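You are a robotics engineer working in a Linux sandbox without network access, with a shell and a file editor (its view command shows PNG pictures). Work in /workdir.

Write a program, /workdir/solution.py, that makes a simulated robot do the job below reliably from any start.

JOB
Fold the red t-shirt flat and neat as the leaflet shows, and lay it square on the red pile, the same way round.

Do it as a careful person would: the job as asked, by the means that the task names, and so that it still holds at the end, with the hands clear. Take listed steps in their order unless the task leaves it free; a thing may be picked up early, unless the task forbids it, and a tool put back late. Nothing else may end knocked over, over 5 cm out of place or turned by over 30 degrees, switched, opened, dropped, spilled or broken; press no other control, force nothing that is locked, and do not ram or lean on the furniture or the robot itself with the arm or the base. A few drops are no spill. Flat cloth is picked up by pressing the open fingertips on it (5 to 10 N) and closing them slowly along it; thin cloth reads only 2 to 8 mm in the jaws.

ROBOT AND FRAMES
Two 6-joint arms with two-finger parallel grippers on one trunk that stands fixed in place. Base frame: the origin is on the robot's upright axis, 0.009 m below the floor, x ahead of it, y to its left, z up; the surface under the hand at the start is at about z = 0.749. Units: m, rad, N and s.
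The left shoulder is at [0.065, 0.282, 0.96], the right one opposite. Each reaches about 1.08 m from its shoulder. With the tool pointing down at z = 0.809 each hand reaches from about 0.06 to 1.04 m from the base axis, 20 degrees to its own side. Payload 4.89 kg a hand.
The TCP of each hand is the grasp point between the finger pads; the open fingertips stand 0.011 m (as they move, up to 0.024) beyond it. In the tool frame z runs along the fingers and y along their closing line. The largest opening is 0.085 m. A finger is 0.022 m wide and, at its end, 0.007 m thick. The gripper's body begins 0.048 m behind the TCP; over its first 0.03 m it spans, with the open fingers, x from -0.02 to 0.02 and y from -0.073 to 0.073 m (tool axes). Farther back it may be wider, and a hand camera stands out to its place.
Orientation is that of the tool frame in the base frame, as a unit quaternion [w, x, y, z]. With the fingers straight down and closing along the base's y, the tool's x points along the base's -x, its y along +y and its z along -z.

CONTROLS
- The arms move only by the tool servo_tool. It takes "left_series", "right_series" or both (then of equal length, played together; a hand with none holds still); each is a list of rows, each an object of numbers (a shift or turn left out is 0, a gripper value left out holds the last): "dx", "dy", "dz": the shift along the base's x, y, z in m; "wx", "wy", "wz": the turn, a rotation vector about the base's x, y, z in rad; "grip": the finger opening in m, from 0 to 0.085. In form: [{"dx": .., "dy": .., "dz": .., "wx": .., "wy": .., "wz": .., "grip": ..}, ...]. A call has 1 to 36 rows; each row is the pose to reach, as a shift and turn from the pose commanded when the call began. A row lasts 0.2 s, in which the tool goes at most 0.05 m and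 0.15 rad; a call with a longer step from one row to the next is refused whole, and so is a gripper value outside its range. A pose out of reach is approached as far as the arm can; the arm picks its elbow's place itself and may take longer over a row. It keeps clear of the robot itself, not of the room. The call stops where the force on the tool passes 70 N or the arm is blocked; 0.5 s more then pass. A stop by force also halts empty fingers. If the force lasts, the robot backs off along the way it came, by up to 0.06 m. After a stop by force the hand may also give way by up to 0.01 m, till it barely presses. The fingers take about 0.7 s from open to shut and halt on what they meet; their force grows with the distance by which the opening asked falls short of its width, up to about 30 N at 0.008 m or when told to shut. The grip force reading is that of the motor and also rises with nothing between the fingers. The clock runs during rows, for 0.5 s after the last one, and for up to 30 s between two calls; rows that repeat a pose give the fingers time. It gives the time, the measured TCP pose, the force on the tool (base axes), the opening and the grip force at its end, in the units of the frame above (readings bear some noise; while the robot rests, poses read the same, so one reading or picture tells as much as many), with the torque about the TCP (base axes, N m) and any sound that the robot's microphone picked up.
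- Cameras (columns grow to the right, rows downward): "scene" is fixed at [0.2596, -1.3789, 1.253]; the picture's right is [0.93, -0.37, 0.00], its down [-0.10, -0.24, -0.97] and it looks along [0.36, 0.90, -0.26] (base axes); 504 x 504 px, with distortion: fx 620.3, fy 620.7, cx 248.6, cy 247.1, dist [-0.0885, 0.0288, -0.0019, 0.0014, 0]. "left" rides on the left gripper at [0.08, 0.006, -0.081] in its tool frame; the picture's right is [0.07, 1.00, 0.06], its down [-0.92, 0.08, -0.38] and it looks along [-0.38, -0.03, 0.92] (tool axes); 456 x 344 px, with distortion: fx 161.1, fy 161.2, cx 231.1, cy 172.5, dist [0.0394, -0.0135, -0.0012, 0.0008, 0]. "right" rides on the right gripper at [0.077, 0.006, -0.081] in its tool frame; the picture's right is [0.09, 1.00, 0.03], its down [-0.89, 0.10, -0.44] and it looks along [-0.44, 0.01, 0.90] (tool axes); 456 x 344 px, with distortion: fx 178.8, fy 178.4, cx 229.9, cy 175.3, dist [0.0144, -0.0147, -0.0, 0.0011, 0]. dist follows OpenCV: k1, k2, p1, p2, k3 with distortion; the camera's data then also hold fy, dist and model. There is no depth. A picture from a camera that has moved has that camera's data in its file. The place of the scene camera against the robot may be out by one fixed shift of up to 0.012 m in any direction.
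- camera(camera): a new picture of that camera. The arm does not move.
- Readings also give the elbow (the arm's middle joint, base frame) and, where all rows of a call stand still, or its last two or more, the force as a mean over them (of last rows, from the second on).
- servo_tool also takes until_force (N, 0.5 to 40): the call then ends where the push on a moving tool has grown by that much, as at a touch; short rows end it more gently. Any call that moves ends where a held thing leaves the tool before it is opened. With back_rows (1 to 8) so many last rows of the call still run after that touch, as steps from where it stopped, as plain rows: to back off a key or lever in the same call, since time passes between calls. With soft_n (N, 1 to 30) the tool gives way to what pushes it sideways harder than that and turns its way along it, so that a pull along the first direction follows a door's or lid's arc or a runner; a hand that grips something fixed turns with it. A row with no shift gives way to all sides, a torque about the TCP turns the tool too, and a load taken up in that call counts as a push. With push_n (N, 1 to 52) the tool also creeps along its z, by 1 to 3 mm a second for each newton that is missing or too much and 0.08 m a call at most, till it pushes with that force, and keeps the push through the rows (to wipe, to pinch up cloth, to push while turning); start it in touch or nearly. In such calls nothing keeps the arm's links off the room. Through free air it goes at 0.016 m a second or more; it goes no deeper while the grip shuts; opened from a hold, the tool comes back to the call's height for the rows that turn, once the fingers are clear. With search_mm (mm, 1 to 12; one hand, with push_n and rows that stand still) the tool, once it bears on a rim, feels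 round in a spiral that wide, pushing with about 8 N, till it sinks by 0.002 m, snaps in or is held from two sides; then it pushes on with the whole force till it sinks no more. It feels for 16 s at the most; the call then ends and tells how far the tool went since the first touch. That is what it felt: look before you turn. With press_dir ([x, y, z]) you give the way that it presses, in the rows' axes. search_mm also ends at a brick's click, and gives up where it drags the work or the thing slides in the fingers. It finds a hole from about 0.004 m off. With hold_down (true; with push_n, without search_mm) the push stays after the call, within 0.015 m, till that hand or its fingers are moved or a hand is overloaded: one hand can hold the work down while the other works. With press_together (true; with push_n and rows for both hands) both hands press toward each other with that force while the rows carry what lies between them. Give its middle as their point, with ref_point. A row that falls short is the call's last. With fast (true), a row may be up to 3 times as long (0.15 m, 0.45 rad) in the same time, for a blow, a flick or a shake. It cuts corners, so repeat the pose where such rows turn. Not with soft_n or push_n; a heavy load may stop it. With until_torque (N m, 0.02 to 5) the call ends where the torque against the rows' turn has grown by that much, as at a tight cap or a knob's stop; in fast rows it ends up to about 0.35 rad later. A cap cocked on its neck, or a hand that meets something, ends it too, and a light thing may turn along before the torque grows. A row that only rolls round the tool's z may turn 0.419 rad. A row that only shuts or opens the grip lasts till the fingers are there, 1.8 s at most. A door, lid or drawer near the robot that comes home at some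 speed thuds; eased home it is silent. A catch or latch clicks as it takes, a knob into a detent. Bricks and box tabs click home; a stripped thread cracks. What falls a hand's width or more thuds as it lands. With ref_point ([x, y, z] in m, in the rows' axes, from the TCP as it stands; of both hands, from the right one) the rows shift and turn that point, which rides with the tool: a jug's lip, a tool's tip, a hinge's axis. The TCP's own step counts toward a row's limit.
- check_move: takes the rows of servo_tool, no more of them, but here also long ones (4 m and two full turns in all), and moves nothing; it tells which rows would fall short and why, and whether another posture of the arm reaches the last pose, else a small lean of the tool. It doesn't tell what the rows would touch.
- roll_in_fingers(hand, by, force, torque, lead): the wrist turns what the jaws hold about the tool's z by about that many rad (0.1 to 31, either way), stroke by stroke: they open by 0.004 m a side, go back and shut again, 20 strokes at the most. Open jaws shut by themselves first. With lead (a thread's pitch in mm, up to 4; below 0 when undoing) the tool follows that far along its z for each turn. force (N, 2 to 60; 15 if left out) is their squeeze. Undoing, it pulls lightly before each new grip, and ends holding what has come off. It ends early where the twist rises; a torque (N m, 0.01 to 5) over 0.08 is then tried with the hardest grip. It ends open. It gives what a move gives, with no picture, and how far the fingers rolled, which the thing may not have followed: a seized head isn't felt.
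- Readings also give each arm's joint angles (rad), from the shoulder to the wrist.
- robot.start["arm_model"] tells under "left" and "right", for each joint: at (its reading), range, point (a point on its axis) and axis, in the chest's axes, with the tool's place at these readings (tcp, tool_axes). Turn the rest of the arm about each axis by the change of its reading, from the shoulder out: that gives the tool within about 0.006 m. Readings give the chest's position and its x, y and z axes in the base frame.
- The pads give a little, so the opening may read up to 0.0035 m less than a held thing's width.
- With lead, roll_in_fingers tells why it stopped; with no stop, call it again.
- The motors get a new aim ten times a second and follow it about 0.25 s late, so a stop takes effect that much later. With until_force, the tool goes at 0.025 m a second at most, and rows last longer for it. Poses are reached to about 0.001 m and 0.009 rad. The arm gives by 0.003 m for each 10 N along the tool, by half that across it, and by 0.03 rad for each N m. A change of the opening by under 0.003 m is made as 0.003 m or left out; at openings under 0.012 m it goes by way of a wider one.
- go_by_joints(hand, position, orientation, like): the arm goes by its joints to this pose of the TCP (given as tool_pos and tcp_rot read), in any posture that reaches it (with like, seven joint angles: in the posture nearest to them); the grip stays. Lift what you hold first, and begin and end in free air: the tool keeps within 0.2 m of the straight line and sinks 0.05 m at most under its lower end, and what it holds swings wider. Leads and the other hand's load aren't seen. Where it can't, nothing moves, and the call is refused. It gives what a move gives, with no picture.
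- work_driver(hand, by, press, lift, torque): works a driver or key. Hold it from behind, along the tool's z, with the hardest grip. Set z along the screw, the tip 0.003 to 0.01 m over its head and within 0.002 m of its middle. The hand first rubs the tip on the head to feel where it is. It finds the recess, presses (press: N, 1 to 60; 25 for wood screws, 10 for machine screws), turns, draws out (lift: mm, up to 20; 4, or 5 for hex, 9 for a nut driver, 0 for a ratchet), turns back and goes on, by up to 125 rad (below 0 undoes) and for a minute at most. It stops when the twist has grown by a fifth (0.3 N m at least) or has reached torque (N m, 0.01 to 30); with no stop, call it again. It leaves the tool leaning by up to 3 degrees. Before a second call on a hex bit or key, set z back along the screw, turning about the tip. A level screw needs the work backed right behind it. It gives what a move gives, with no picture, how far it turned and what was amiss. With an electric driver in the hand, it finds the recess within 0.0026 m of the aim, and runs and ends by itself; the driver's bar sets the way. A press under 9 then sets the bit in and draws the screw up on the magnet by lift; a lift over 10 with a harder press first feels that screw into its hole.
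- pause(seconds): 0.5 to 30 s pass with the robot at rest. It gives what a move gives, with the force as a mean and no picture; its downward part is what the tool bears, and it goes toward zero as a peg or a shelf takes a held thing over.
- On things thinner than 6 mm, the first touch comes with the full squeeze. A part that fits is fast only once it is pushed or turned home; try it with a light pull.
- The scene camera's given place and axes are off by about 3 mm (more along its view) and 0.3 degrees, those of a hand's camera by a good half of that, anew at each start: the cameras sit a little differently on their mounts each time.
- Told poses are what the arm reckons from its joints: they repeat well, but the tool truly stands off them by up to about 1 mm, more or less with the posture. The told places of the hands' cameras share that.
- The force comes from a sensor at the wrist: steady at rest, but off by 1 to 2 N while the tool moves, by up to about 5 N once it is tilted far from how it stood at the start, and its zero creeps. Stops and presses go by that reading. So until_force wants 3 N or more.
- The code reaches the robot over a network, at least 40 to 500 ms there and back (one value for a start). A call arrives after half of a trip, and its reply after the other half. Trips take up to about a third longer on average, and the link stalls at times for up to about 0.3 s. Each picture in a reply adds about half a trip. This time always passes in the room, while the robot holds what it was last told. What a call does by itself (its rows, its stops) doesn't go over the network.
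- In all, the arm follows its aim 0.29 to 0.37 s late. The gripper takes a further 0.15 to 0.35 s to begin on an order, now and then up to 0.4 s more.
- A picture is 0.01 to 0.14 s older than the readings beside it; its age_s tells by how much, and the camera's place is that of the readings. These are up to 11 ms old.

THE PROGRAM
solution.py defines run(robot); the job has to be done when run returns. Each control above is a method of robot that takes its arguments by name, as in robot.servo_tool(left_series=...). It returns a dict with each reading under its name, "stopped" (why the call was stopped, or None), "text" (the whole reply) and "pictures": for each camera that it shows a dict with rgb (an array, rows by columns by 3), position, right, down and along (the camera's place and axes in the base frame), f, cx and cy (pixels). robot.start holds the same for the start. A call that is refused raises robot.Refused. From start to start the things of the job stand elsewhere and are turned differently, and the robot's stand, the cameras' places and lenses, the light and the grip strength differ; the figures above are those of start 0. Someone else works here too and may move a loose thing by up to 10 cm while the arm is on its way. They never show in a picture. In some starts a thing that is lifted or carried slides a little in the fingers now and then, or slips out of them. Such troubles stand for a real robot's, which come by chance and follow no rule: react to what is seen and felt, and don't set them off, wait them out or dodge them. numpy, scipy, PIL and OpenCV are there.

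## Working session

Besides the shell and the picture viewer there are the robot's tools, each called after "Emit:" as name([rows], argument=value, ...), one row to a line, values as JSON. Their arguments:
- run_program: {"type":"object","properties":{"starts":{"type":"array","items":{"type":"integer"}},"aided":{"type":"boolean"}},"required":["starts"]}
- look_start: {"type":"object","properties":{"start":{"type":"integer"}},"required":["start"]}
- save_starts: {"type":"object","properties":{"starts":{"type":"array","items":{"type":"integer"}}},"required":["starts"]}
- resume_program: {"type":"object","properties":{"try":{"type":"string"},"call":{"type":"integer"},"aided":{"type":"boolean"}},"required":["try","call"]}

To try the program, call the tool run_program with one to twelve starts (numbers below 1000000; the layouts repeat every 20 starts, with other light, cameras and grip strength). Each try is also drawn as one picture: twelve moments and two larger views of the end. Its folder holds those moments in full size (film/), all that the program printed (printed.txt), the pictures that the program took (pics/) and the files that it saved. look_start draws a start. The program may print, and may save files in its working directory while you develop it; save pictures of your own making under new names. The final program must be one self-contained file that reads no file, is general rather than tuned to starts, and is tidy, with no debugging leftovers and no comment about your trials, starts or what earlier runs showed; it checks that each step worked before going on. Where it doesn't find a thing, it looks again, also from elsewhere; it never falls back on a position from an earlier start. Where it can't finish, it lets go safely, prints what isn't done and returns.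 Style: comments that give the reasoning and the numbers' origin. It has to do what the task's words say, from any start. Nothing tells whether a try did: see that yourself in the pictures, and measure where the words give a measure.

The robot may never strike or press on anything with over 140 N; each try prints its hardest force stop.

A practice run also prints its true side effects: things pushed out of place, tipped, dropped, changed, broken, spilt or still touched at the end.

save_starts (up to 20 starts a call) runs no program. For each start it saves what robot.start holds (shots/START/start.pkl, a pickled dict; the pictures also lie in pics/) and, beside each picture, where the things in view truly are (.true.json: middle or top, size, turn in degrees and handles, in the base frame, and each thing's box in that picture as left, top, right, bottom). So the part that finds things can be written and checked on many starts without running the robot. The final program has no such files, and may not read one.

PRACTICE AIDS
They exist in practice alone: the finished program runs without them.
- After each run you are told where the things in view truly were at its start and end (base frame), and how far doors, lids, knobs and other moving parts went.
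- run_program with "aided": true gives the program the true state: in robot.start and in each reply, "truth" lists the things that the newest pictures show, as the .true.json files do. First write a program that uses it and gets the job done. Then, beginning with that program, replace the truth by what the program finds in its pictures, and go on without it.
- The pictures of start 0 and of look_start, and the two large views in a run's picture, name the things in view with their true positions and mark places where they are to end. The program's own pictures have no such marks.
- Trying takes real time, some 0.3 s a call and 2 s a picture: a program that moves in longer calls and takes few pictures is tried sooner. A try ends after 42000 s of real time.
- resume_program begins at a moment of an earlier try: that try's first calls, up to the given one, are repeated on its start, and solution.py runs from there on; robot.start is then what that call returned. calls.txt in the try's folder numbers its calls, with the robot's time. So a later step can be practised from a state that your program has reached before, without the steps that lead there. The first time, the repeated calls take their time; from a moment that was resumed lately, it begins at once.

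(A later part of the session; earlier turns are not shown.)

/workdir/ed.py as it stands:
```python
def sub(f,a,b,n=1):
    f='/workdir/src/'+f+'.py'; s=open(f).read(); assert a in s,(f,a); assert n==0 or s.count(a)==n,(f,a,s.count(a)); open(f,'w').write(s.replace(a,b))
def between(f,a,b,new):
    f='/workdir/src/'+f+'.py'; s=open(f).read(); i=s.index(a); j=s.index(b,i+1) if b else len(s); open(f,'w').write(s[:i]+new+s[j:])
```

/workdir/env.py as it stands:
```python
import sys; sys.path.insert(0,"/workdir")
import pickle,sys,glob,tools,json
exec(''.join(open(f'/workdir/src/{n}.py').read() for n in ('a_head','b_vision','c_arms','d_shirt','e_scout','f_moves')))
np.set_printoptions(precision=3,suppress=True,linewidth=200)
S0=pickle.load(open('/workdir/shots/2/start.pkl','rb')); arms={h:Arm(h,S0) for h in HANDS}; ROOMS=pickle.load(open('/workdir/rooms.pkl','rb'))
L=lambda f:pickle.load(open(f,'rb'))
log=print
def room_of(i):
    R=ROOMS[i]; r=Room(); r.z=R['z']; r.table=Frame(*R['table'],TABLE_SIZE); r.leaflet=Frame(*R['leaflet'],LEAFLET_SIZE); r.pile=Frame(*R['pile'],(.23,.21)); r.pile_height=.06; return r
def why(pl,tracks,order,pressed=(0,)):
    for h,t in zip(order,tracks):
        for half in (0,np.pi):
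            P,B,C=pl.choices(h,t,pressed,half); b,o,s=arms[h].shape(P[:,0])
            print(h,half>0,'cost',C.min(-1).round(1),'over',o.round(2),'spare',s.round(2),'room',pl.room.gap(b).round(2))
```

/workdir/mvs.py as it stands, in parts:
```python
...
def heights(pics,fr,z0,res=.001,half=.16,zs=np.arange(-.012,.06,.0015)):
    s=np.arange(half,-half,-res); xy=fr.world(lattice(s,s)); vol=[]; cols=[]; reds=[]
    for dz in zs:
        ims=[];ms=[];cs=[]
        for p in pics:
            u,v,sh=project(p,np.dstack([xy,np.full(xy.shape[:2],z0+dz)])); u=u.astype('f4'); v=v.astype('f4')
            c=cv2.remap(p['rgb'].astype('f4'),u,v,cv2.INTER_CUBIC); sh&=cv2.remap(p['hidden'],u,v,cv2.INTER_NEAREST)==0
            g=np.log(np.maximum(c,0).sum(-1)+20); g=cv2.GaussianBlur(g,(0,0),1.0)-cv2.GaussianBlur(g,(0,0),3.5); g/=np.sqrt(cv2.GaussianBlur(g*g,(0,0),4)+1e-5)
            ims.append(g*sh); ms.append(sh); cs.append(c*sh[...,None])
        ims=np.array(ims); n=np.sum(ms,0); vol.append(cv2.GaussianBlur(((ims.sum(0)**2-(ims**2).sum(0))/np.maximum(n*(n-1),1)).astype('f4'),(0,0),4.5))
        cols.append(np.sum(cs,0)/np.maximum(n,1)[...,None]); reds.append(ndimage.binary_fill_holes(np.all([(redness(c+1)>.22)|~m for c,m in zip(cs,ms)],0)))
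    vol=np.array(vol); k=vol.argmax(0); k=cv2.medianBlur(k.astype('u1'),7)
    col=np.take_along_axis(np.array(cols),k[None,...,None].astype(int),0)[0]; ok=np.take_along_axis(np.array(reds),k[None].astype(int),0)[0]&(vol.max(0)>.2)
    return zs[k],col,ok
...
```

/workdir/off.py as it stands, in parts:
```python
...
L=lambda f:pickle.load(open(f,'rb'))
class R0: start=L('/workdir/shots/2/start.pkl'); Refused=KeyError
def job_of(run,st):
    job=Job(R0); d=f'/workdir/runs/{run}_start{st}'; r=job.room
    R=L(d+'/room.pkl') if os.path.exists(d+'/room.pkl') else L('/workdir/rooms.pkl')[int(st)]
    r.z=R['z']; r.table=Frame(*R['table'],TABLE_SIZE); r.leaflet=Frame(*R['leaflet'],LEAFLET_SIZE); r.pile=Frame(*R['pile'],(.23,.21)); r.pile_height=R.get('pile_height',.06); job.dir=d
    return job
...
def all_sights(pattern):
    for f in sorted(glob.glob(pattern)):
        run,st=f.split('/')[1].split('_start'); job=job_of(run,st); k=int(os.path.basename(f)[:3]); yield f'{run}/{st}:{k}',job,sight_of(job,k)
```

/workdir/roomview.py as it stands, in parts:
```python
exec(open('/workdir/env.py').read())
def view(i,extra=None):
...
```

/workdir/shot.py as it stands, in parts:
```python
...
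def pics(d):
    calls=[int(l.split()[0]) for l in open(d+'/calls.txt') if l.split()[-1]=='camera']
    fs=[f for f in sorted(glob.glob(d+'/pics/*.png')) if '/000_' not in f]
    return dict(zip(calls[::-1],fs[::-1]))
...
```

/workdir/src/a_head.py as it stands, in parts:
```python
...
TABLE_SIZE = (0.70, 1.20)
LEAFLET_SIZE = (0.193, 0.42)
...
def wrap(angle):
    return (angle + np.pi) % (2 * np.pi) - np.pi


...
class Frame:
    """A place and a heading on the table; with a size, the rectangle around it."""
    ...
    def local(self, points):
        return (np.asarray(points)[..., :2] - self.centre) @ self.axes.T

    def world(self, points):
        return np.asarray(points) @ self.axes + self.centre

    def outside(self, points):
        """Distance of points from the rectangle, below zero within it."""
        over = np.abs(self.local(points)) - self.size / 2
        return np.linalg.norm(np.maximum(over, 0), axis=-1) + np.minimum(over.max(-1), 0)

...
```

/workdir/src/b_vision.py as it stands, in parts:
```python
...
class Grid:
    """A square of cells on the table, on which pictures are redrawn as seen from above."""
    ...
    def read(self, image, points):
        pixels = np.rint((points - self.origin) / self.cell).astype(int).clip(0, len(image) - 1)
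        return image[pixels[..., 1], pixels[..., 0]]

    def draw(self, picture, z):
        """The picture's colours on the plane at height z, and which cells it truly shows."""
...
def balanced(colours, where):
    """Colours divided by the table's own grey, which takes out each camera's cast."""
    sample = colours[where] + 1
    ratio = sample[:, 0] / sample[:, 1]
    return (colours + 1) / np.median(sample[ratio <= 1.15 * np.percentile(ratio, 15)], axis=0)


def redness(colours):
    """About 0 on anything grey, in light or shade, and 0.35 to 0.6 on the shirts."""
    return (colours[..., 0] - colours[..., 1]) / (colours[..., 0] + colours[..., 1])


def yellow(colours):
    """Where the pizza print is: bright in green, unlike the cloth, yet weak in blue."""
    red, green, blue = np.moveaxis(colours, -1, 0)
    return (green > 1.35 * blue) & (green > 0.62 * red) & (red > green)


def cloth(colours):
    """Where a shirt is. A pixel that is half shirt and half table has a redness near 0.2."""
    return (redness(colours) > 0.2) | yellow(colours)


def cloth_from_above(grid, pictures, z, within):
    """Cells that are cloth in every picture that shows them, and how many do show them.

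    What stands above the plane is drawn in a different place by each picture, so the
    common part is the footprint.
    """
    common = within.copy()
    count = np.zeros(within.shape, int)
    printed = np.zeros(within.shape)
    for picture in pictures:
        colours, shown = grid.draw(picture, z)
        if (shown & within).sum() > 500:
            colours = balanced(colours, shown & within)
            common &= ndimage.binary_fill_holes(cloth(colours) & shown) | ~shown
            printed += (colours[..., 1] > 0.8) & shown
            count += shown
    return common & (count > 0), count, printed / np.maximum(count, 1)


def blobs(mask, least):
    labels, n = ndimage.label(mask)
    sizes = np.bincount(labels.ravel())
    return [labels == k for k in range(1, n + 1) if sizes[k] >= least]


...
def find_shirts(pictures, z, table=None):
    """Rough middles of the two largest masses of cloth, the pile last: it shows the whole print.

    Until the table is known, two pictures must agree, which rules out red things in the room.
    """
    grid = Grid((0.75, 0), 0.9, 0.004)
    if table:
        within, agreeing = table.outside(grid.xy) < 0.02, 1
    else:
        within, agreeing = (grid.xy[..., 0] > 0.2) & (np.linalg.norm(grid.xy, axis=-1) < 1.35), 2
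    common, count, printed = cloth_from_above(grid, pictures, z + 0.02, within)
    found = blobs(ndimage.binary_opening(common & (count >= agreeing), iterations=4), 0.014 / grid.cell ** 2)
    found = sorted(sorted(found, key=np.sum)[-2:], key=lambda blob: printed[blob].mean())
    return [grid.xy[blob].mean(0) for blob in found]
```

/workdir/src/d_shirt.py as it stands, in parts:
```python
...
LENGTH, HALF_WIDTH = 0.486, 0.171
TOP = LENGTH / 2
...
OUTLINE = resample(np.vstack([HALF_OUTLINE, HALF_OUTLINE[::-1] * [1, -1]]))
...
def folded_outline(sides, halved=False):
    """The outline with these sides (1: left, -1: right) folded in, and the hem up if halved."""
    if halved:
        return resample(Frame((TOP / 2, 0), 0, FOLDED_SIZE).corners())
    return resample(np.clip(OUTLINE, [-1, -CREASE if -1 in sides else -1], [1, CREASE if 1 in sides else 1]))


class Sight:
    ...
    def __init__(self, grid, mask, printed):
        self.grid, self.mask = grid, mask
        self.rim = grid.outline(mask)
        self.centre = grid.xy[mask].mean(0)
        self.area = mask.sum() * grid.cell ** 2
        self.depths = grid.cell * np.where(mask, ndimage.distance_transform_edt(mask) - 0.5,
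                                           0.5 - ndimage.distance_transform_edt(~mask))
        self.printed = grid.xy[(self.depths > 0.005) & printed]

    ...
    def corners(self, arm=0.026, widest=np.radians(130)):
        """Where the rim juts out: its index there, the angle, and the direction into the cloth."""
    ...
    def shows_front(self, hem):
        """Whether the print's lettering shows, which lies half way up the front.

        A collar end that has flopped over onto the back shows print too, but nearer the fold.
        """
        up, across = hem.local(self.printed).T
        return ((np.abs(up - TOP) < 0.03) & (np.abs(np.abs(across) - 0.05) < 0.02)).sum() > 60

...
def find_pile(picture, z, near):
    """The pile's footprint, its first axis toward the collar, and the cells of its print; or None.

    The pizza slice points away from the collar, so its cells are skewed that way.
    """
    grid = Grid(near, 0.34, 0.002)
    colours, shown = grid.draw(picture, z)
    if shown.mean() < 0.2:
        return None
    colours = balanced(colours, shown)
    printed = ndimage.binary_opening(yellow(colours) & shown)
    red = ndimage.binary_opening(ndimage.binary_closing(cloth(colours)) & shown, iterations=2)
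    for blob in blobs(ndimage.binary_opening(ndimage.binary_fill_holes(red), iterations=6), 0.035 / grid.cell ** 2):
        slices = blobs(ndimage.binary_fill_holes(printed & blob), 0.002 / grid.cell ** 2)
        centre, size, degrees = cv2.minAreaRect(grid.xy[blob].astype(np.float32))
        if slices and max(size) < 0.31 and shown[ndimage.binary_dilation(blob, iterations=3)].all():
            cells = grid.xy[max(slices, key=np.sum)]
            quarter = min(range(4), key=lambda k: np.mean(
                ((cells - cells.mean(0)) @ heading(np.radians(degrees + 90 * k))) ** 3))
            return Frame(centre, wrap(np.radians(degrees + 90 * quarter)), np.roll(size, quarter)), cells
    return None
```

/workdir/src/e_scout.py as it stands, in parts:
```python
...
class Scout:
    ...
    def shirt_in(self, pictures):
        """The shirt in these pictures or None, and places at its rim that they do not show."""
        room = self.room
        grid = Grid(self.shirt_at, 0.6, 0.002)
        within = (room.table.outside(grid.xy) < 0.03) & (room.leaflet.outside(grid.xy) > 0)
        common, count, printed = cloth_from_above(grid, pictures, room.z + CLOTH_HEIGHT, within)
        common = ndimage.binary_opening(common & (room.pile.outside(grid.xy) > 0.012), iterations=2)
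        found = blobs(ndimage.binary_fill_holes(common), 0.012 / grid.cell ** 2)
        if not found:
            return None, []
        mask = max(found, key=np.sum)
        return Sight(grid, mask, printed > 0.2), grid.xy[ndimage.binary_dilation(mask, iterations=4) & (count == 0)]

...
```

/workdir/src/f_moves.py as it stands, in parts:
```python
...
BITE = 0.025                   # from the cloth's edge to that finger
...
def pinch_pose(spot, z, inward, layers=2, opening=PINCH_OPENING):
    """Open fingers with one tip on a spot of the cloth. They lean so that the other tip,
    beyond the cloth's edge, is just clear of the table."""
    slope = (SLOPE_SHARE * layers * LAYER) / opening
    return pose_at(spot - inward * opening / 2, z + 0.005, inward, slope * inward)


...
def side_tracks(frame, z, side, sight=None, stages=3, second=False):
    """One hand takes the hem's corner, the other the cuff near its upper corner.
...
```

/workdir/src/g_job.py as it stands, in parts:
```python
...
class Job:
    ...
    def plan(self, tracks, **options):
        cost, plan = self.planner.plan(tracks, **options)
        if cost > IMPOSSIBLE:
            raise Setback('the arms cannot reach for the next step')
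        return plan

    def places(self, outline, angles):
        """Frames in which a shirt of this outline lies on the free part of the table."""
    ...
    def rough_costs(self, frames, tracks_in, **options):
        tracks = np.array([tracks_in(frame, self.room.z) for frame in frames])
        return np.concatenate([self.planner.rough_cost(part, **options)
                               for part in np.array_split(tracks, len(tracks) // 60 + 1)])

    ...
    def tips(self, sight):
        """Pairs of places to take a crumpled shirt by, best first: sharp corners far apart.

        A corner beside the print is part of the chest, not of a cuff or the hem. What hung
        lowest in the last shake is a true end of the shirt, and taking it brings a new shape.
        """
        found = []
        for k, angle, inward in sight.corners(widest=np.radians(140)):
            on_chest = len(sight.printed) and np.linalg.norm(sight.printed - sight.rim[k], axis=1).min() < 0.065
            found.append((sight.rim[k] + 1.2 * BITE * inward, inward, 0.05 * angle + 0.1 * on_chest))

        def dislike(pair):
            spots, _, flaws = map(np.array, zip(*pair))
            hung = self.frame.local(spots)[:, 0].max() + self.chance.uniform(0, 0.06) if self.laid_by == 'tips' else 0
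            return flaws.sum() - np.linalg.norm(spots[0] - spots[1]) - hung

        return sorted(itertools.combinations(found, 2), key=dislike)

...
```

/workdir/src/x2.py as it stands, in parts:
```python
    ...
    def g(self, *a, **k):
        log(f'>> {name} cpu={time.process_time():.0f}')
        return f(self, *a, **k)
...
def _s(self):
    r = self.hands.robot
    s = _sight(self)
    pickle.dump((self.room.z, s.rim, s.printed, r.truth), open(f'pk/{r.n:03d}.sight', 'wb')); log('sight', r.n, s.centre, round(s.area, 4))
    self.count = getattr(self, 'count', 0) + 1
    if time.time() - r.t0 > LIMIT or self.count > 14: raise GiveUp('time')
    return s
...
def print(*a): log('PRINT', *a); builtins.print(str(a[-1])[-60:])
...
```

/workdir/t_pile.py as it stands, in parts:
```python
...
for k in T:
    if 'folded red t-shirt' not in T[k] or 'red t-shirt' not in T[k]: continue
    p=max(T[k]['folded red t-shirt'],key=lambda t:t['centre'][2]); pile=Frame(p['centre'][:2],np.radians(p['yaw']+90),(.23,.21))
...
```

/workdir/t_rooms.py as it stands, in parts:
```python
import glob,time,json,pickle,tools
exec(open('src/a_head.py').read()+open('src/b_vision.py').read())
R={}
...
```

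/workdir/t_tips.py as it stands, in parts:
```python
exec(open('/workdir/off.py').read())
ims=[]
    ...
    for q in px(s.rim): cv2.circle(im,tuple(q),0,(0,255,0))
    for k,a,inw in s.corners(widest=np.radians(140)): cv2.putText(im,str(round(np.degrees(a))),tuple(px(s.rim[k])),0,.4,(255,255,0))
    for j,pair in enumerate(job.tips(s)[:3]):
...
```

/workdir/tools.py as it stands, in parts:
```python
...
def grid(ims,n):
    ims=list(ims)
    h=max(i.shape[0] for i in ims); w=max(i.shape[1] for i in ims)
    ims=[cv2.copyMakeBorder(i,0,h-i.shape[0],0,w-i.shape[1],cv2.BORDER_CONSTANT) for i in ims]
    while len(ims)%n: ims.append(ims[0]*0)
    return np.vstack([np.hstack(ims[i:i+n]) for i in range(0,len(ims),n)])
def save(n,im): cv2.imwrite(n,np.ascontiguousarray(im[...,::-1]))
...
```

View /workdir/v/a.png

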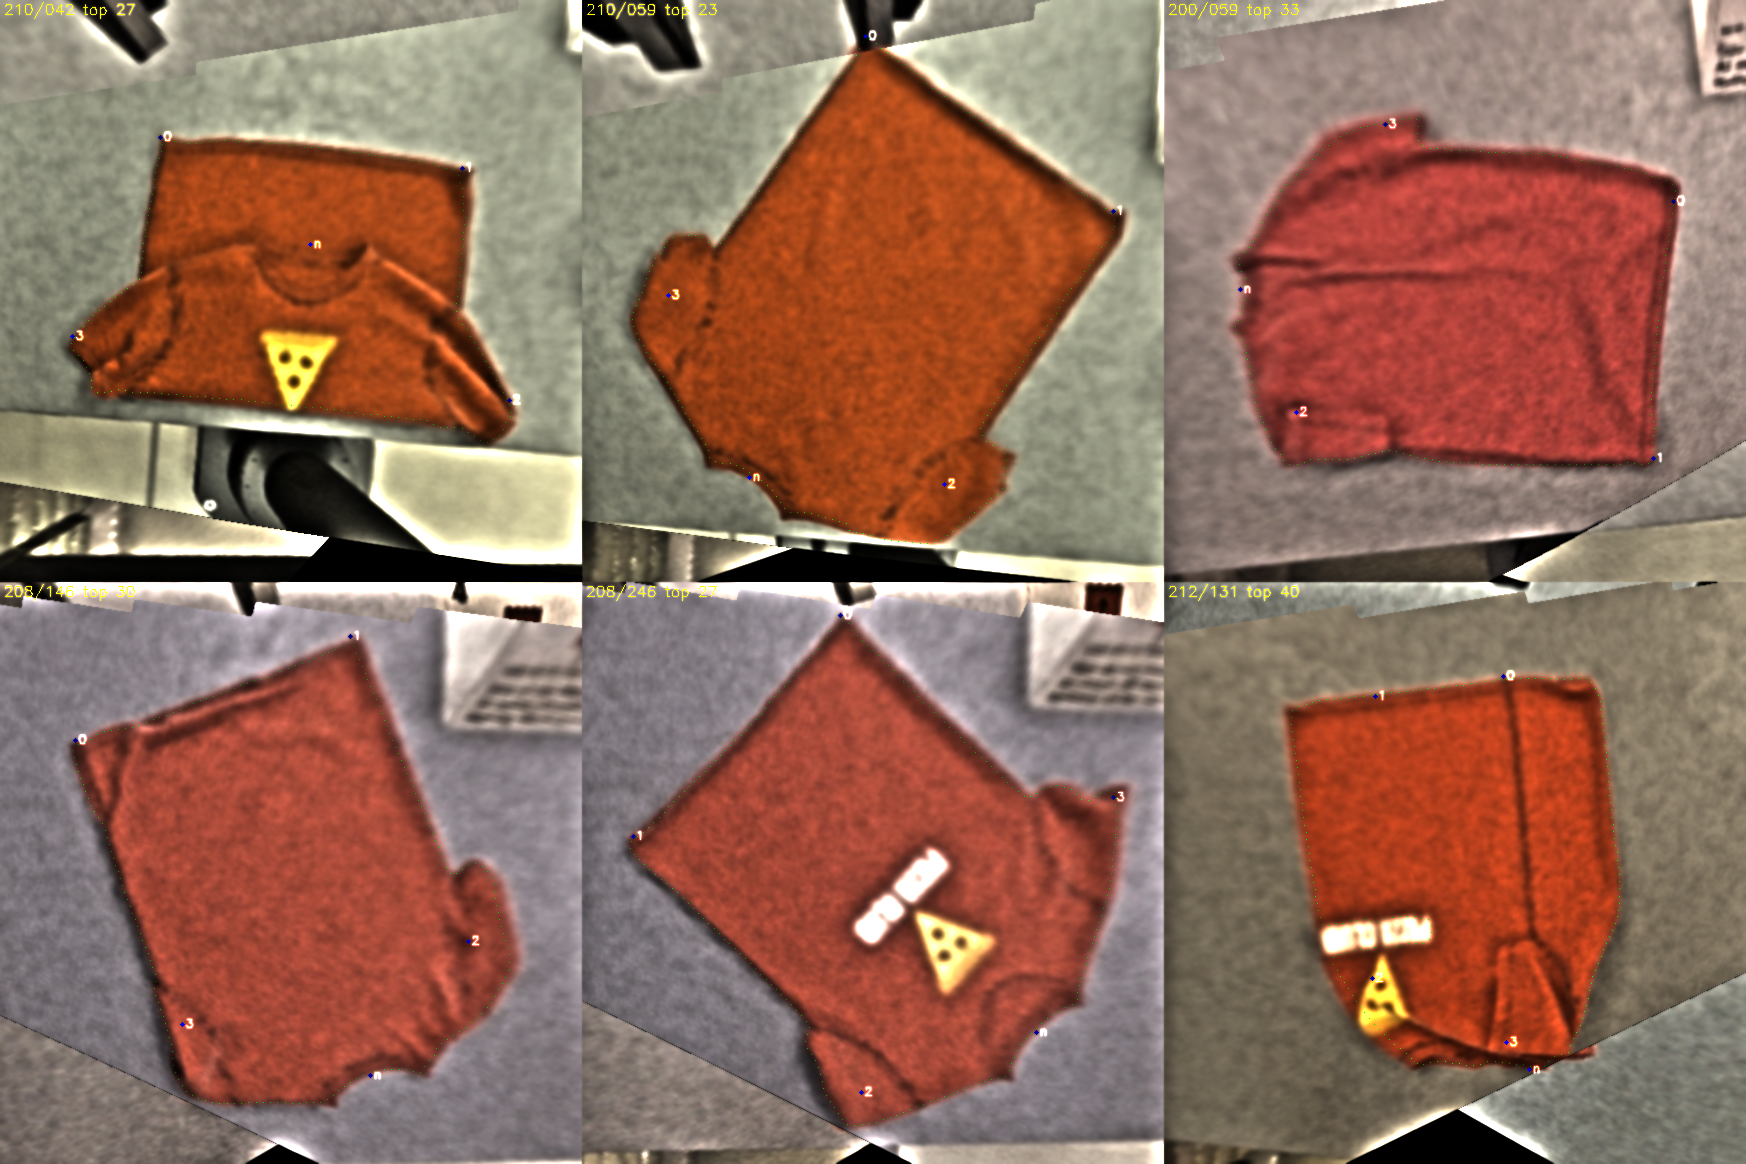

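```bash
cd /workdir && cat > t_col.py <<'E'
exec(open('/workdir/off.py').read())
ims=[]
for f in sys.argv[1:]:
  for name,job,s in all_sights(f):
    z=job.room.z; g=Grid(s.centre,.6,.002); within=job.room.table.outside(g.xy)<0; row=[]
    for p in job.pics[:3]:
        c,sh=g.draw(p,z+.004); c=balanced(c,sh&within); R,G,B=np.moveaxis(c,-1,0)
        a=np.clip(c*120,0,255).astype('u1'); m=np.zeros_like(a); m[(R-B)/(R+B)>.2]=(0,0,160); m[redness(c)>.2]=(160,0,0); m[yellow(c)]=(255,255,0); m[(G>.8)&(g.read(s.depths,g.xy-g.origin+g.origin)*0+s.grid.read(s.depths,g.xy)>.005),2]=255
        row+=[a[215:385,215:385],m[215:385,215:385]]
    im=np.ascontiguousarray(np.hstack(row)); cv2.putText(im,name,(3,14),0,.5,(255,255,0),1); ims.append(im)
tools.save('v/a.png',tools.grid(ims,2))
E
python3 t_col.py 'runs/025*/pk/024.sight' 'runs/013*/pk/02?.sight'
```

```text
(no output)
```

View /workdir/v/a.png

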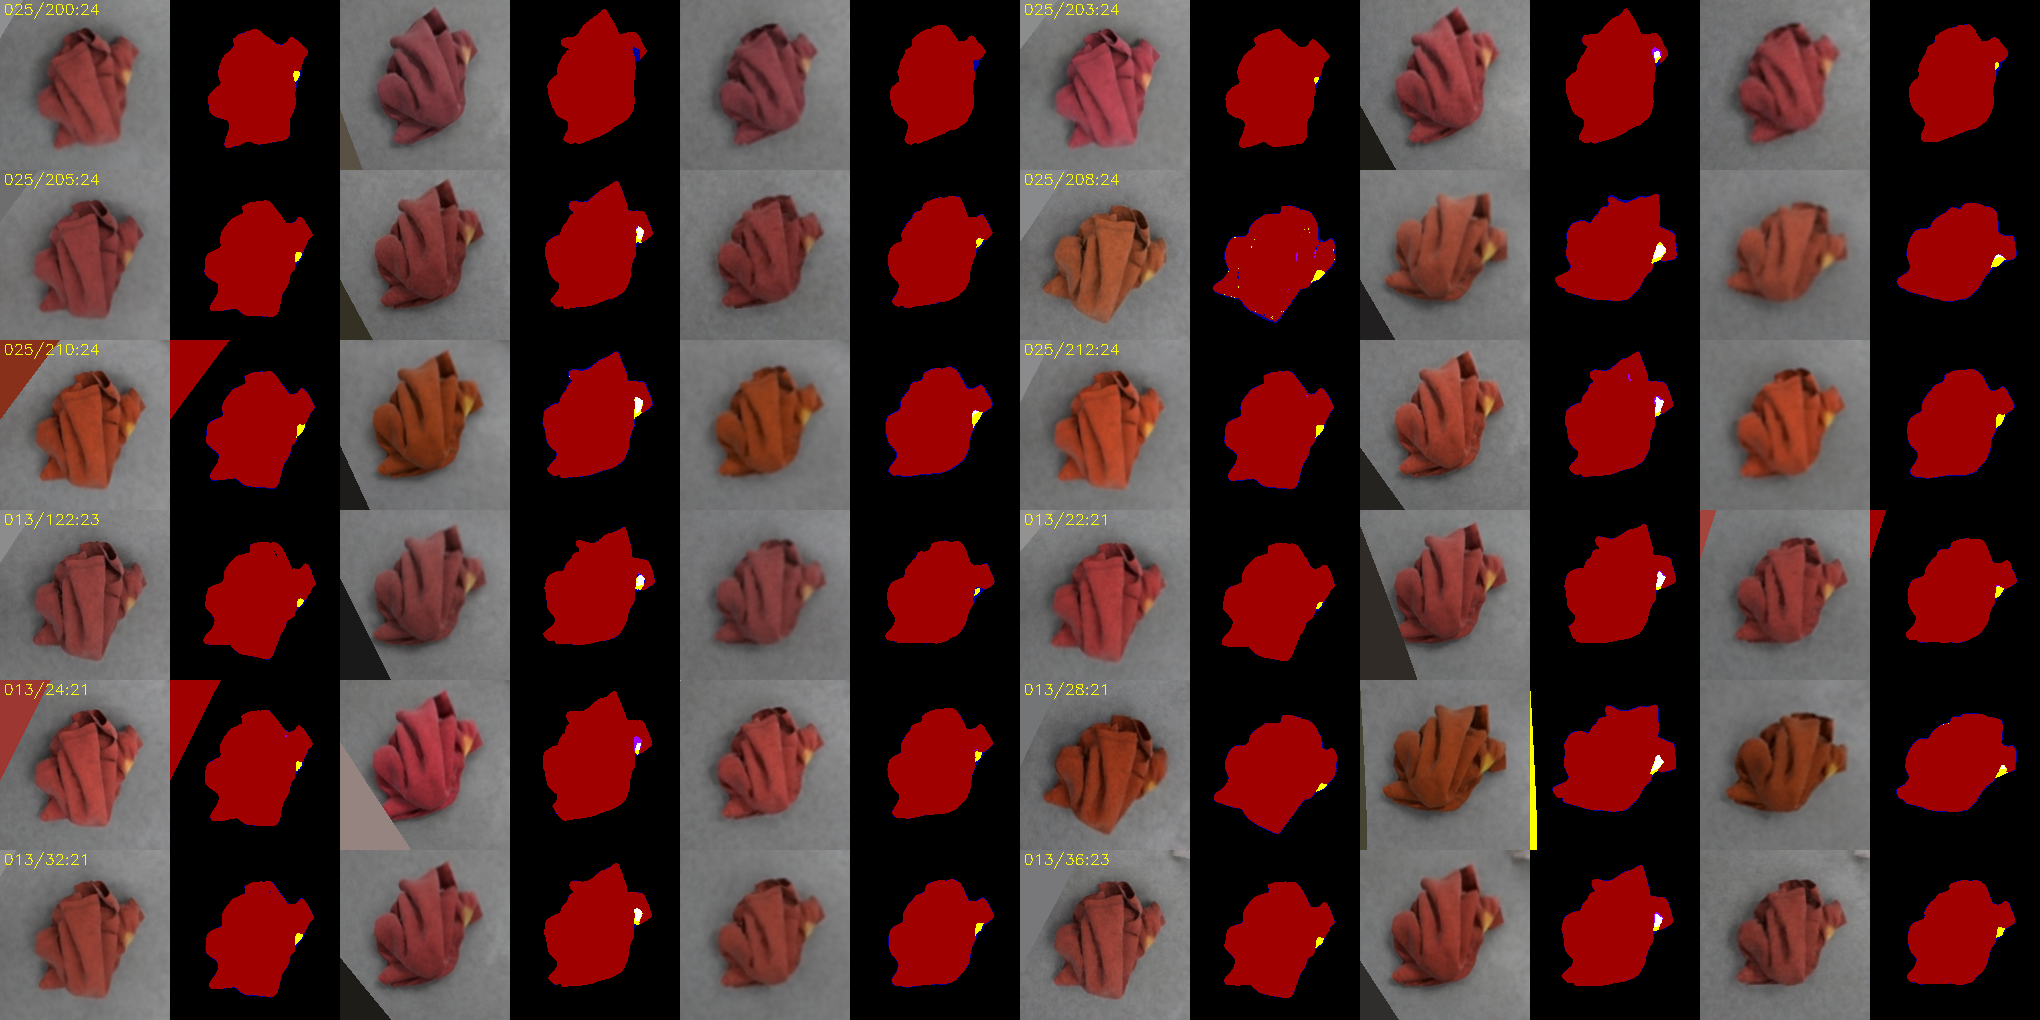

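```bash
cd /workdir && python3 - <<'E'
from ed import *
between('b_vision','def redness(','def cloth_from_above','''def cloth(colours):
    """Where a shirt is. Its excess of red is 0.35 to 0.6 and that of grey things about 0, in
    light or shade; a pixel that is half shirt and half table has 0.2."""
    red, weakest = colours[..., 0], colours[..., 1:].min(-1)
    return (red - weakest) / (red + weakest) > 0.21


def yellow(colours, on_cloth):
    """Where the pizza print is: its hue lies 20 to 35 degrees from the cloth's toward yellow."""
    red, green, blue = np.moveaxis(colours, -1, 0)
    hue = np.degrees(np.arctan2(np.sqrt(3) * (green - blue), 2 * red - green - blue))
    return ndimage.binary_opening(on_cloth & (hue > np.median(hue[on_cloth]) + 14))


def lettering(colours, on_cloth):
    """Where the white lettering is: nearly as bright as the table, and far brighter than the cloth."""
    green = colours[..., 1]
    inside = ndimage.binary_erosion(ndimage.binary_fill_holes(on_cloth), iterations=3)
    return ndimage.binary_opening(inside & (green > max(0.8, 1.7 * np.median(green[on_cloth]))))


''')
between('b_vision','    printed = np.zeros(within.shape)','def blobs','''    printed = np.zeros_like(within)
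    for picture in pictures:
        colours, shown = grid.draw(picture, z)
        if (shown & within).sum() > 500:
            colours = balanced(colours, shown & within)
            on_cloth = cloth(colours) & shown & within
            common &= ndimage.binary_fill_holes(on_cloth) | ~shown
            count += shown
            if on_cloth.any():
                printed |= yellow(colours, on_cloth) | lettering(colours, on_cloth)
    return common & (count > 0), count, printed


''')
sub('b_vision','"""Cells that are cloth in every picture that shows them, and how many do show them.','"""Cells that are cloth in every picture that shows them, how many do, and where any shows print.')
sub('e_scout','printed > 0.2)','printed)')
sub('d_shirt','(self.depths > 0.005) & printed','(self.depths > -0.015) & printed')
between('d_shirt','    printed = ndimage.binary_opening(yellow(colours) & shown)','        centre, size, degrees','''    red = ndimage.binary_opening(cloth(colours) & shown, iterations=2)
    for blob in blobs(ndimage.binary_opening(ndimage.binary_fill_holes(red), iterations=6), 0.035 / grid.cell ** 2):
        slices = blobs(ndimage.binary_fill_holes(yellow(colours, red & blob)), 0.002 / grid.cell ** 2)
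''')
sub('g_job','widest=np.radians(140)','widest=np.radians(148)')
s=open('mvs.py').read().replace('(redness(c+1)>.22)','((c[...,0]-c[...,1])/(c[...,0]+c[...,1]+2)>.22)'); open('mvs.py','w').write(s)
E
cat t_rooms.py | cut -c1-200 | head -30; python3 t_tips.py 'runs/025*/pk/024.sight' 'runs/013*/pk/02?.sight'
```

```text
import glob,time,json,pickle,tools
exec(open('src/a_head.py').read()+open('src/b_vision.py').read())
R={}
for i in [1, 2, 4, 6, 7, 8, 10, 12, 13, 16, 18, 19]:
    T=sum([json.load(open(f))['things'] for f in glob.glob(f'shots/{i}/pics/*.true.json')],[])
    sh=[t for t in T if t['name']=='red t-shirt'][0]
    z=sh['own_corners'][0][2]-.001
    P=[tools.loadpic(f) for f in sorted(glob.glob(f'runs/003_start{i}/pics/*.png'))]
    for p in P:
        if p['f']<300: p['hidden']=np.zeros((344,456),'u1'); p['hidden'][195:]=1
    tb=find_table(P[2:],z,np.array(sh['centre'][:2]))
    lf=[t for t in T if 'leaf' in t['name']]
    if lf: lf=lf[0]
    else:
        f=find_leaflet(P[2:],z,tb); lf=dict(centre=list(f.centre),yaw=np.degrees(f.angle)-90)
    pl=max([t for t in T if t['name'] not in ('red t-shirt','shirt leaflet') and 'size' in t and abs(t['size'][2]-.021)<.005],key=lambda t:t['centre'][2],default=None) or dict(centre=list(find_shirts(
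    d=np.subtract(sh['own_corners'][3],sh['own_corners'][2])
    R[i]=dict(z=z,table=(tb.centre,tb.angle),leaflet=(lf['centre'][:2],np.radians(lf['yaw']+90)),pile=(pl['centre'][:2],np.radians(pl['yaw']+90)),heap=(sh['centre'][:2],angle_of(d)))
    print(i,tb.centre.round(2),round(np.degrees(tb.angle)),'pile',tb.local(pl['centre']).round(2),pl['yaw']+90,'leaf',tb.local(lf['centre']).round(2),'heap',tb.local(sh['centre']).round(2),round(np.de
pickle.dump(R,open('rooms.pkl','wb'))
print(pl)
out=[]
for i in range(20):
    T=sum([json.load(open(f))['things'] for f in glob.glob(f'shots/{i}/pics/*.true.json')],[])
    sh=[t for t in T if t['name']=='red t-shirt'][0]; d=np.subtract(sh['own_corners'][3],sh['own_corners'][2]); out.append((i,round(np.degrees(angle_of(d))),[round(c,2) for c in sh['centre'][:2]]))
print(out)
```

View /workdir/v/a.png

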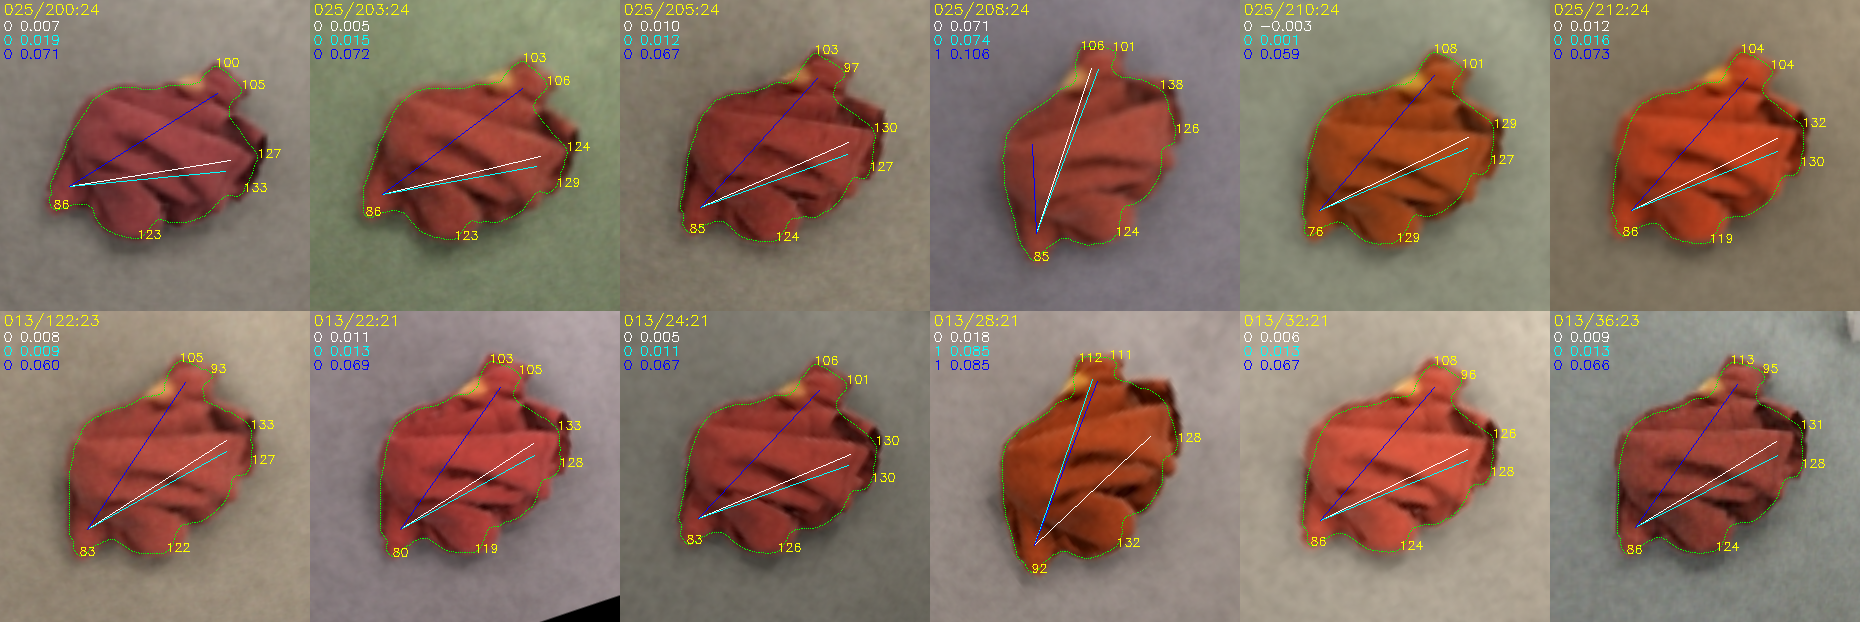

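```bash
cd /workdir && python3 - <<'E'
from ed import *
sub('b_vision','    printed = np.zeros_like(within)','    printed = np.zeros((2, *within.shape), bool)')
sub('b_vision','printed |= yellow(colours, on_cloth) | lettering(colours, on_cloth)','printed |= [yellow(colours, on_cloth), lettering(colours, on_cloth)]')
sub('b_vision','key=lambda blob: printed[blob].mean())','key=lambda blob: printed[:, blob].mean())')
sub('d_shirt','self.printed = grid.xy[(self.depths > -0.015) & printed]','self.pizza, self.letters = (grid.xy[(self.depths > -0.015) & part] for part in printed)')
sub('d_shirt','hem.local(self.printed)','hem.local(self.letters)')
sub('g_job','on_chest = len(sight.printed) and np.linalg.norm(sight.printed - sight.rim[k], axis=1).min() < 0.065','on_chest = (np.linalg.norm(sight.pizza - sight.rim[k], axis=1) < 0.065).sum() > 10')
sub('x2','s.printed','s.pizza')
E
python3 - <<'E' 2>&1 | cut -c1-200
exec(open('/workdir/off.py').read())
for f in ('runs/025*/pk/024.sight','runs/013*/pk/02?.sight'):
  for name,job,s in all_sights(f):
    print(name,len(s.pizza),[(round(np.degrees(a)),int((np.linalg.norm(s.pizza-s.rim[k],axis=1)<.065).sum()),round(1000*np.sort(np.linalg.norm(s.pizza-s.rim[k],axis=1))[10])) for k,a,_ in s.corners(widest=np.radians(148))])
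T=L('truths.pkl')
for d in sorted(glob.glob('runs/025*')+glob.glob('runs/015*')+glob.glob('runs/013*')):
    run,st=d[5:].split('_start'); job=job_of(run,st); r=job.room; out=[]
    for f in sorted(glob.glob(d+'/pk/0[01]*.pkl')):
        p=L(f)
        if np.linalg.norm(np.array(p['position'][:2])-r.pile.centre)<.08:
            q=find_pile(p,r.z+r.pile_height-.005,r.pile.centre)
            out.append(None if not q else (r.pile.local(q[0].centre),round(np.degrees(wrap(q[0].angle-r.pile.angle)),1),q[0].size,len(q[1]),q[0].local(q[1].mean(0))))
    if run=='025': P=[L(f) for f in sorted(glob.glob(d+'/pk/00*.pkl'))]; out+=find_shirts(P,.745)
    print(d[5:],*out)
E
```

```text
025/200:24 233 [(127, 0, 88), (105, 151, 23), (100, 232, 12), (148, 7, 66), (86, 0, 184), (123, 0, 172), (133, 0, 118)]
025/203:24 259 [(124, 0, 86), (106, 173, 22), (103, 250, 15), (86, 0, 183), (123, 0, 169), (129, 0, 117)]
025/205:24 251 [(130, 0, 80), (97, 173, 21), (103, 249, 18), (85, 0, 187), (124, 0, 174), (127, 0, 113)]
025/208:24 236 [(126, 0, 101), (138, 16, 63), (101, 219, 26), (106, 236, 23), (148, 0, 77), (85, 0, 195), (124, 0, 168)]
025/210:24 220 [(129, 0, 78), (101, 161, 24), (108, 219, 22), (76, 0, 193), (129, 0, 172), (127, 0, 107)]
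025/212:24 276 [(132, 0, 76), (104, 188, 22), (104, 271, 22), (147, 13, 64), (86, 0, 188), (119, 0, 176), (130, 0, 108)]
013/122:23 244 [(133, 0, 79), (93, 185, 25), (105, 244, 20), (83, 0, 192), (122, 0, 171), (127, 0, 106)]
013/22:21 272 [(133, 0, 74), (105, 203, 18), (103, 271, 19), (147, 19, 62), (80, 0, 188), (119, 0, 174), (147, 0, 133), (128, 0, 106)]
013/24:21 265 [(130, 0, 80), (101, 185, 24), (106, 265, 21), (146, 1, 70), (83, 0, 190), (126, 0, 172), (130, 0, 109)]
013/28:21 210 [(128, 0, 102), (141, 6, 67), (111, 210, 32), (112, 210, 18), (92, 0, 197), (132, 0, 167)]
013/32:21 263 [(126, 0, 73), (96, 197, 23), (108, 260, 20), (147, 17, 63), (86, 0, 188), (124, 0, 171), (128, 0, 104)]
013/36:23 245 [(131, 0, 76), (95, 193, 28), (113, 245, 23), (147, 0, 77), (86, 0, 191), (124, 0, 169), (128, 0, 106)]
013_start122 None (array([-0.   , -0.001]), np.float64(0.7), array([0.225, 0.208]), 1091, array([-0.025,  0.008]))
013_start22 (array([ 0., -0.]), np.float64(0.7), array([0.228, 0.208]), 1079, array([-0.024,  0.007]))
013_start24 (array([ 0., -0.]), np.float64(-0.6), array([0.227, 0.209]), 1038, array([-0.024,  0.006]))
013_start28 (array([ 0., -0.]), np.float64(0.3), array([0.23 , 0.207]), 1035, array([-0.023,  0.008]))
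013_start32 (array([-0.,  0.]), np.float64(-0.8), array([0.225, 0.207]), 643, array([-0.021,  0.008]))
013_start36 None (array([-0.,  0.]), np.float64(-0.4), array([0.226, 0.207]), 1066, array([-0.023,  0.007]))
015_start1
015_start13
015_start19
015_start4
015_start6
015_start8
025_start200 (array([-0., -0.]), np.float64(0.1), array([0.225, 0.206]), 1088, array([-0.024,  0.007])) [0.686 0.065] [ 0.696 -0.463]
025_start203 (array([0.   , 0.001]), np.float64(-0.6), array([0.228, 0.209]), 1094, array([-0.024,  0.006])) [0.659 0.012] [ 0.626 -0.472]
025_start205 (array([ 0.   , -0.002]), np.float64(0.0), array([0.223, 0.209]), 1135, array([-0.025,  0.006])) (array([ 0.004, -0.003]), np.float64(-0.4), array([0.224, 0.209]), 1112, array([-0.025,  0
025_start208 (array([-0., -0.]), np.float64(-0.2), array([0.228, 0.208]), 1015, array([-0.024,  0.007])) [0.619 0.073] [ 0.64 -0.45]
025_start210 (array([-0., -0.]), np.float64(0.7), array([0.225, 0.209]), 1018, array([-0.025,  0.006])) [0.587 0.118] [ 0.519 -0.234]
025_start212 (array([ 0., -0.]), np.float64(0.3), array([0.229, 0.209]), 1040, array([-0.024,  0.007])) [ 0.635 -0.063] [ 0.466 -0.562]
```

```bash
cd /workdir && python3 - <<'E'
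from ed import *
sub('g_job','axis=1) < 0.065).sum() > 10','axis=1) < 0.045).sum() > 20')
sub('b_vision','np.median(hue[on_cloth]) + 14','np.median(hue[on_cloth]) + 11')
sub('b_vision','20 to 35 degrees','15 to 35 degrees')
exec(open('/workdir/env.py').read())
def moved(i,d,pile=None):
    R=dict(ROOMS[i])
    for k in('table','leaflet','pile','heap'): R[k]=(np.array(R[k][0])+d,R[k][1])
    if pile: R['pile']=(np.array(pile[:2]),np.radians(pile[2]))
    return R
for s in (200,203,205,208,210,212): ROOMS[s]=L(f'runs/025_start{s}/room.pkl'); ROOMS[s]['heap']=(ROOMS[s]['heap'][0],1.7)
def like(i,j):
    """room j from room i of the same layout, by the pile"""
    T=L('truths.pkl'); f=lambda k:(lambda p:Frame(p['centre'][:2],np.radians(p['yaw']+90)))(max(T[k]['folded red t-shirt'],key=lambda t:t['centre'][2]))
    a,b=f(i),f(j); R=dict(ROOMS[i])
    for k in('table','leaflet','pile','heap'): R[k]=(b.world(a.local(np.array(R[k][0]))),R[k][1]+b.angle-a.angle)
    ROOMS[j]=R; print(j,R['table'],R['heap'])
like(18,38); like(7,207); like(7,227); like(7,247); like(203,223)
pickle.dump(ROOMS,open('rooms.pkl','wb'))
E
cat > t_steps.py <<'E'
exec(open('/workdir/off.py').read())
import time
exec(sys.argv[1])
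for i in map(int,sys.argv[2:]):
    job=Job(R0); R=L('rooms.pkl')[i]; r=job.room; r.z=R['z']; r.table=Frame(*R['table'],TABLE_SIZE); r.leaflet=Frame(*R['leaflet'],LEAFLET_SIZE); r.pile=Frame(*R['pile'],(.23,.21)); r.pile_height=.06
    hp=lambda f,z:[[pinch_pose(f.world((BITE-TOP,s*(HALF_WIDTH-BITE))),z,f.axes[0])] for s in(1,-1)]
    steps={'lay':(OUTLINE,lay_tracks,()),'hempinch':(OUTLINE,hp,(0,)),'side+':(OUTLINE,lambda f,z:side_tracks(f,z,1),(0,)),'side-':(OUTLINE,lambda f,z:side_tracks(f,z,-1),(0,)),
      '2nd+':(folded_outline((-1,)),lambda f,z:side_tracks(f,z,1),(0,)),'2nd-':(folded_outline((1,)),lambda f,z:side_tracks(f,z,-1),(0,)),'hem':(folded_outline((1,-1)),hem_tracks,(0,)),'lift':(folded_outline((1,-1),True),lift_tracks,(0,))}
    print('room',i,'     0     90    180   270')
    for n,(o,st,pr) in steps.items():
        out=''
        for a in range(0,360,15):
            fs=job.places(o,[np.radians(a)])
            if not fs: out+=' '; continue
            c=job.rough_costs(fs,st,pressed=pr); ks=[k for k in np.argsort(c) if c[k]<100]; ks=ks[::len(ks)//8+1]
            b=min([job.planner.plan(st(fs[k],r.z),pressed=pr)[0] for k in ks]+[999]); out+='.' if not ks else 'x' if b>100 else str(min(9,int(b/2)))
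        print(f'  {n:10}',out,flush=True)
E
export OMP_NUM_THREADS=1 OPENBLAS_NUM_THREADS=1; (python3 t_steps.py "pass" 7 18 38 19 227 247 > mk/a.txt &  python3 t_steps.py "LEVEL_LEANS=np.radians([0]+[s*a for a in range(8,57,8) for s in(1,-1)])" 7 18 38 19 227 247 > mk/b.txt; wait); paste mk/a.txt mk/b.txt
```

```text
38 (array([ 0.967, -0.124]), -0.03490658503988664) (array([ 0.919, -0.062]), np.float64(1.7282131995214876))
207 (array([ 0.863, -0.306]), -0.6894050545377602) (array([ 0.918, -0.137]), np.float64(0.9272952180016123))
227 (array([ 0.856, -0.235]), -0.6894050545377602) (array([ 0.911, -0.066]), np.float64(0.9272952180016123))
247 (array([ 0.985, -0.082]), -0.6894050545377602) (array([1.04 , 0.087]), np.float64(0.9272952180016123))
223 (array([ 0.874, -0.089]), 0.017453292519943292) (array([ 0.807, -0.034]), 1.7)
room 7      0     90    180   270	room 7      0     90    180   270
  lay        ..............211.......	  lay        ..............211.......
  hempinch   00000.............100000	  hempinch   000003...........3100000
  side+      11111100001.............	  side+      111111000016...........2
  side-      ..............2000000001	  side-      ............352000000001
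  2nd+       11122100001...........00	  2nd+       111221000018..........00
  2nd-       2........101111100000000	  2nd-       2........101111100000000
  hem        .11012.........112......	  hem        .11012.........112......
  lift       0000000x....000000000000	  lift       00000003....000000000000
room 18      0     90    180   270	room 18      0     90    180   270
  lay        ........................	  lay        ........................
  hempinch   0000...............10000	  hempinch   0000...............10000
  side+      ..12211022..............	  side+      ..12211022..............
  side-      ...............1001.2...	  side-      ...............1001.2...
  2nd+       .102111122..............	  2nd+       .102111122..............
  2nd-       .............321011..2..	  2nd-       .............321011..2..
  hem        .3222...................	  hem        .3222...................
  lift       00000001...1000000000000	  lift       000000013..1000000000000
room 38      0     90    180   270	room 38      0     90    180   270
  lay        ............4...........	  lay        ............4...........
  hempinch   0000002...........100000	  hempinch   0000002...........100000
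  side+      11110000101.............	  side+      11110000101............x
  side-      2............31000000121	  side-      2............81000000121
  2nd+       111100000024............	  2nd+       111100000024...........x
  2nd-       2............x100000022x	  2nd-       2............51000000227
  hem        ....211..........3122...	  hem        ....211x.........3122...
  lift       00000000101.0.0000000000	  lift       00000001111.020000000000
room 19      0     90    180   270	room 19      0     90    180   270
  lay        ........................	  lay        ........................
  hempinch   000001.............10000	  hempinch   000001.............10000
  side+      ....20112...............	  side+      ....20112...............
  side-      ................21102...	  side-      ................21102...
  2nd+       ....10111...............	  2nd+       ....10111...............
  2nd-       ................1111....	  2nd-       ................1111....
  hem        ..................4.....	  hem        .....5x...........4.....
  lift       0000001x........x1110000	  lift       0000001xx......xx1110000
room 227      0     90    180   270	room 227      0     90    180   270
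  lay        ........................	  lay        ........................
  hempinch   000001.............00000	  hempinch   000001............300000
  side+      ..101100001x............	  side+      ..101100001x............
  side-      ...............000000012	  side-      ...............000000012
  2nd+       .x111000001x............	  2nd+       26111000001x............
  2nd-       1.............2000001010	  2nd-       1..........2..2000001010
  hem        .22122...........x......	  hem        .22122...........x......
  lift       00000001....000000000000	  lift       00000001x..3000000000000
room 247      0     90    180   270	room 247      0     90    180   270
  lay        ...... ...... ..........	  lay        ...... ...... ..........
  hempinch   00001. ...... ......0000	  hempinch   00001. ...... ......0000
  side+      ...2.. 213... ..........	  side+      ...2.. 213... ..........
  side-      ...... ...... .311......	  side-      ...... ...... .311......
  2nd+       .....22223..............	  2nd+       .....22223..............
  2nd-       ................111.....	  2nd-       ................111.....
  hem        ........................	  hem        ........................
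  lift       0000012x........x2100000	  lift       00000125........42100000
```

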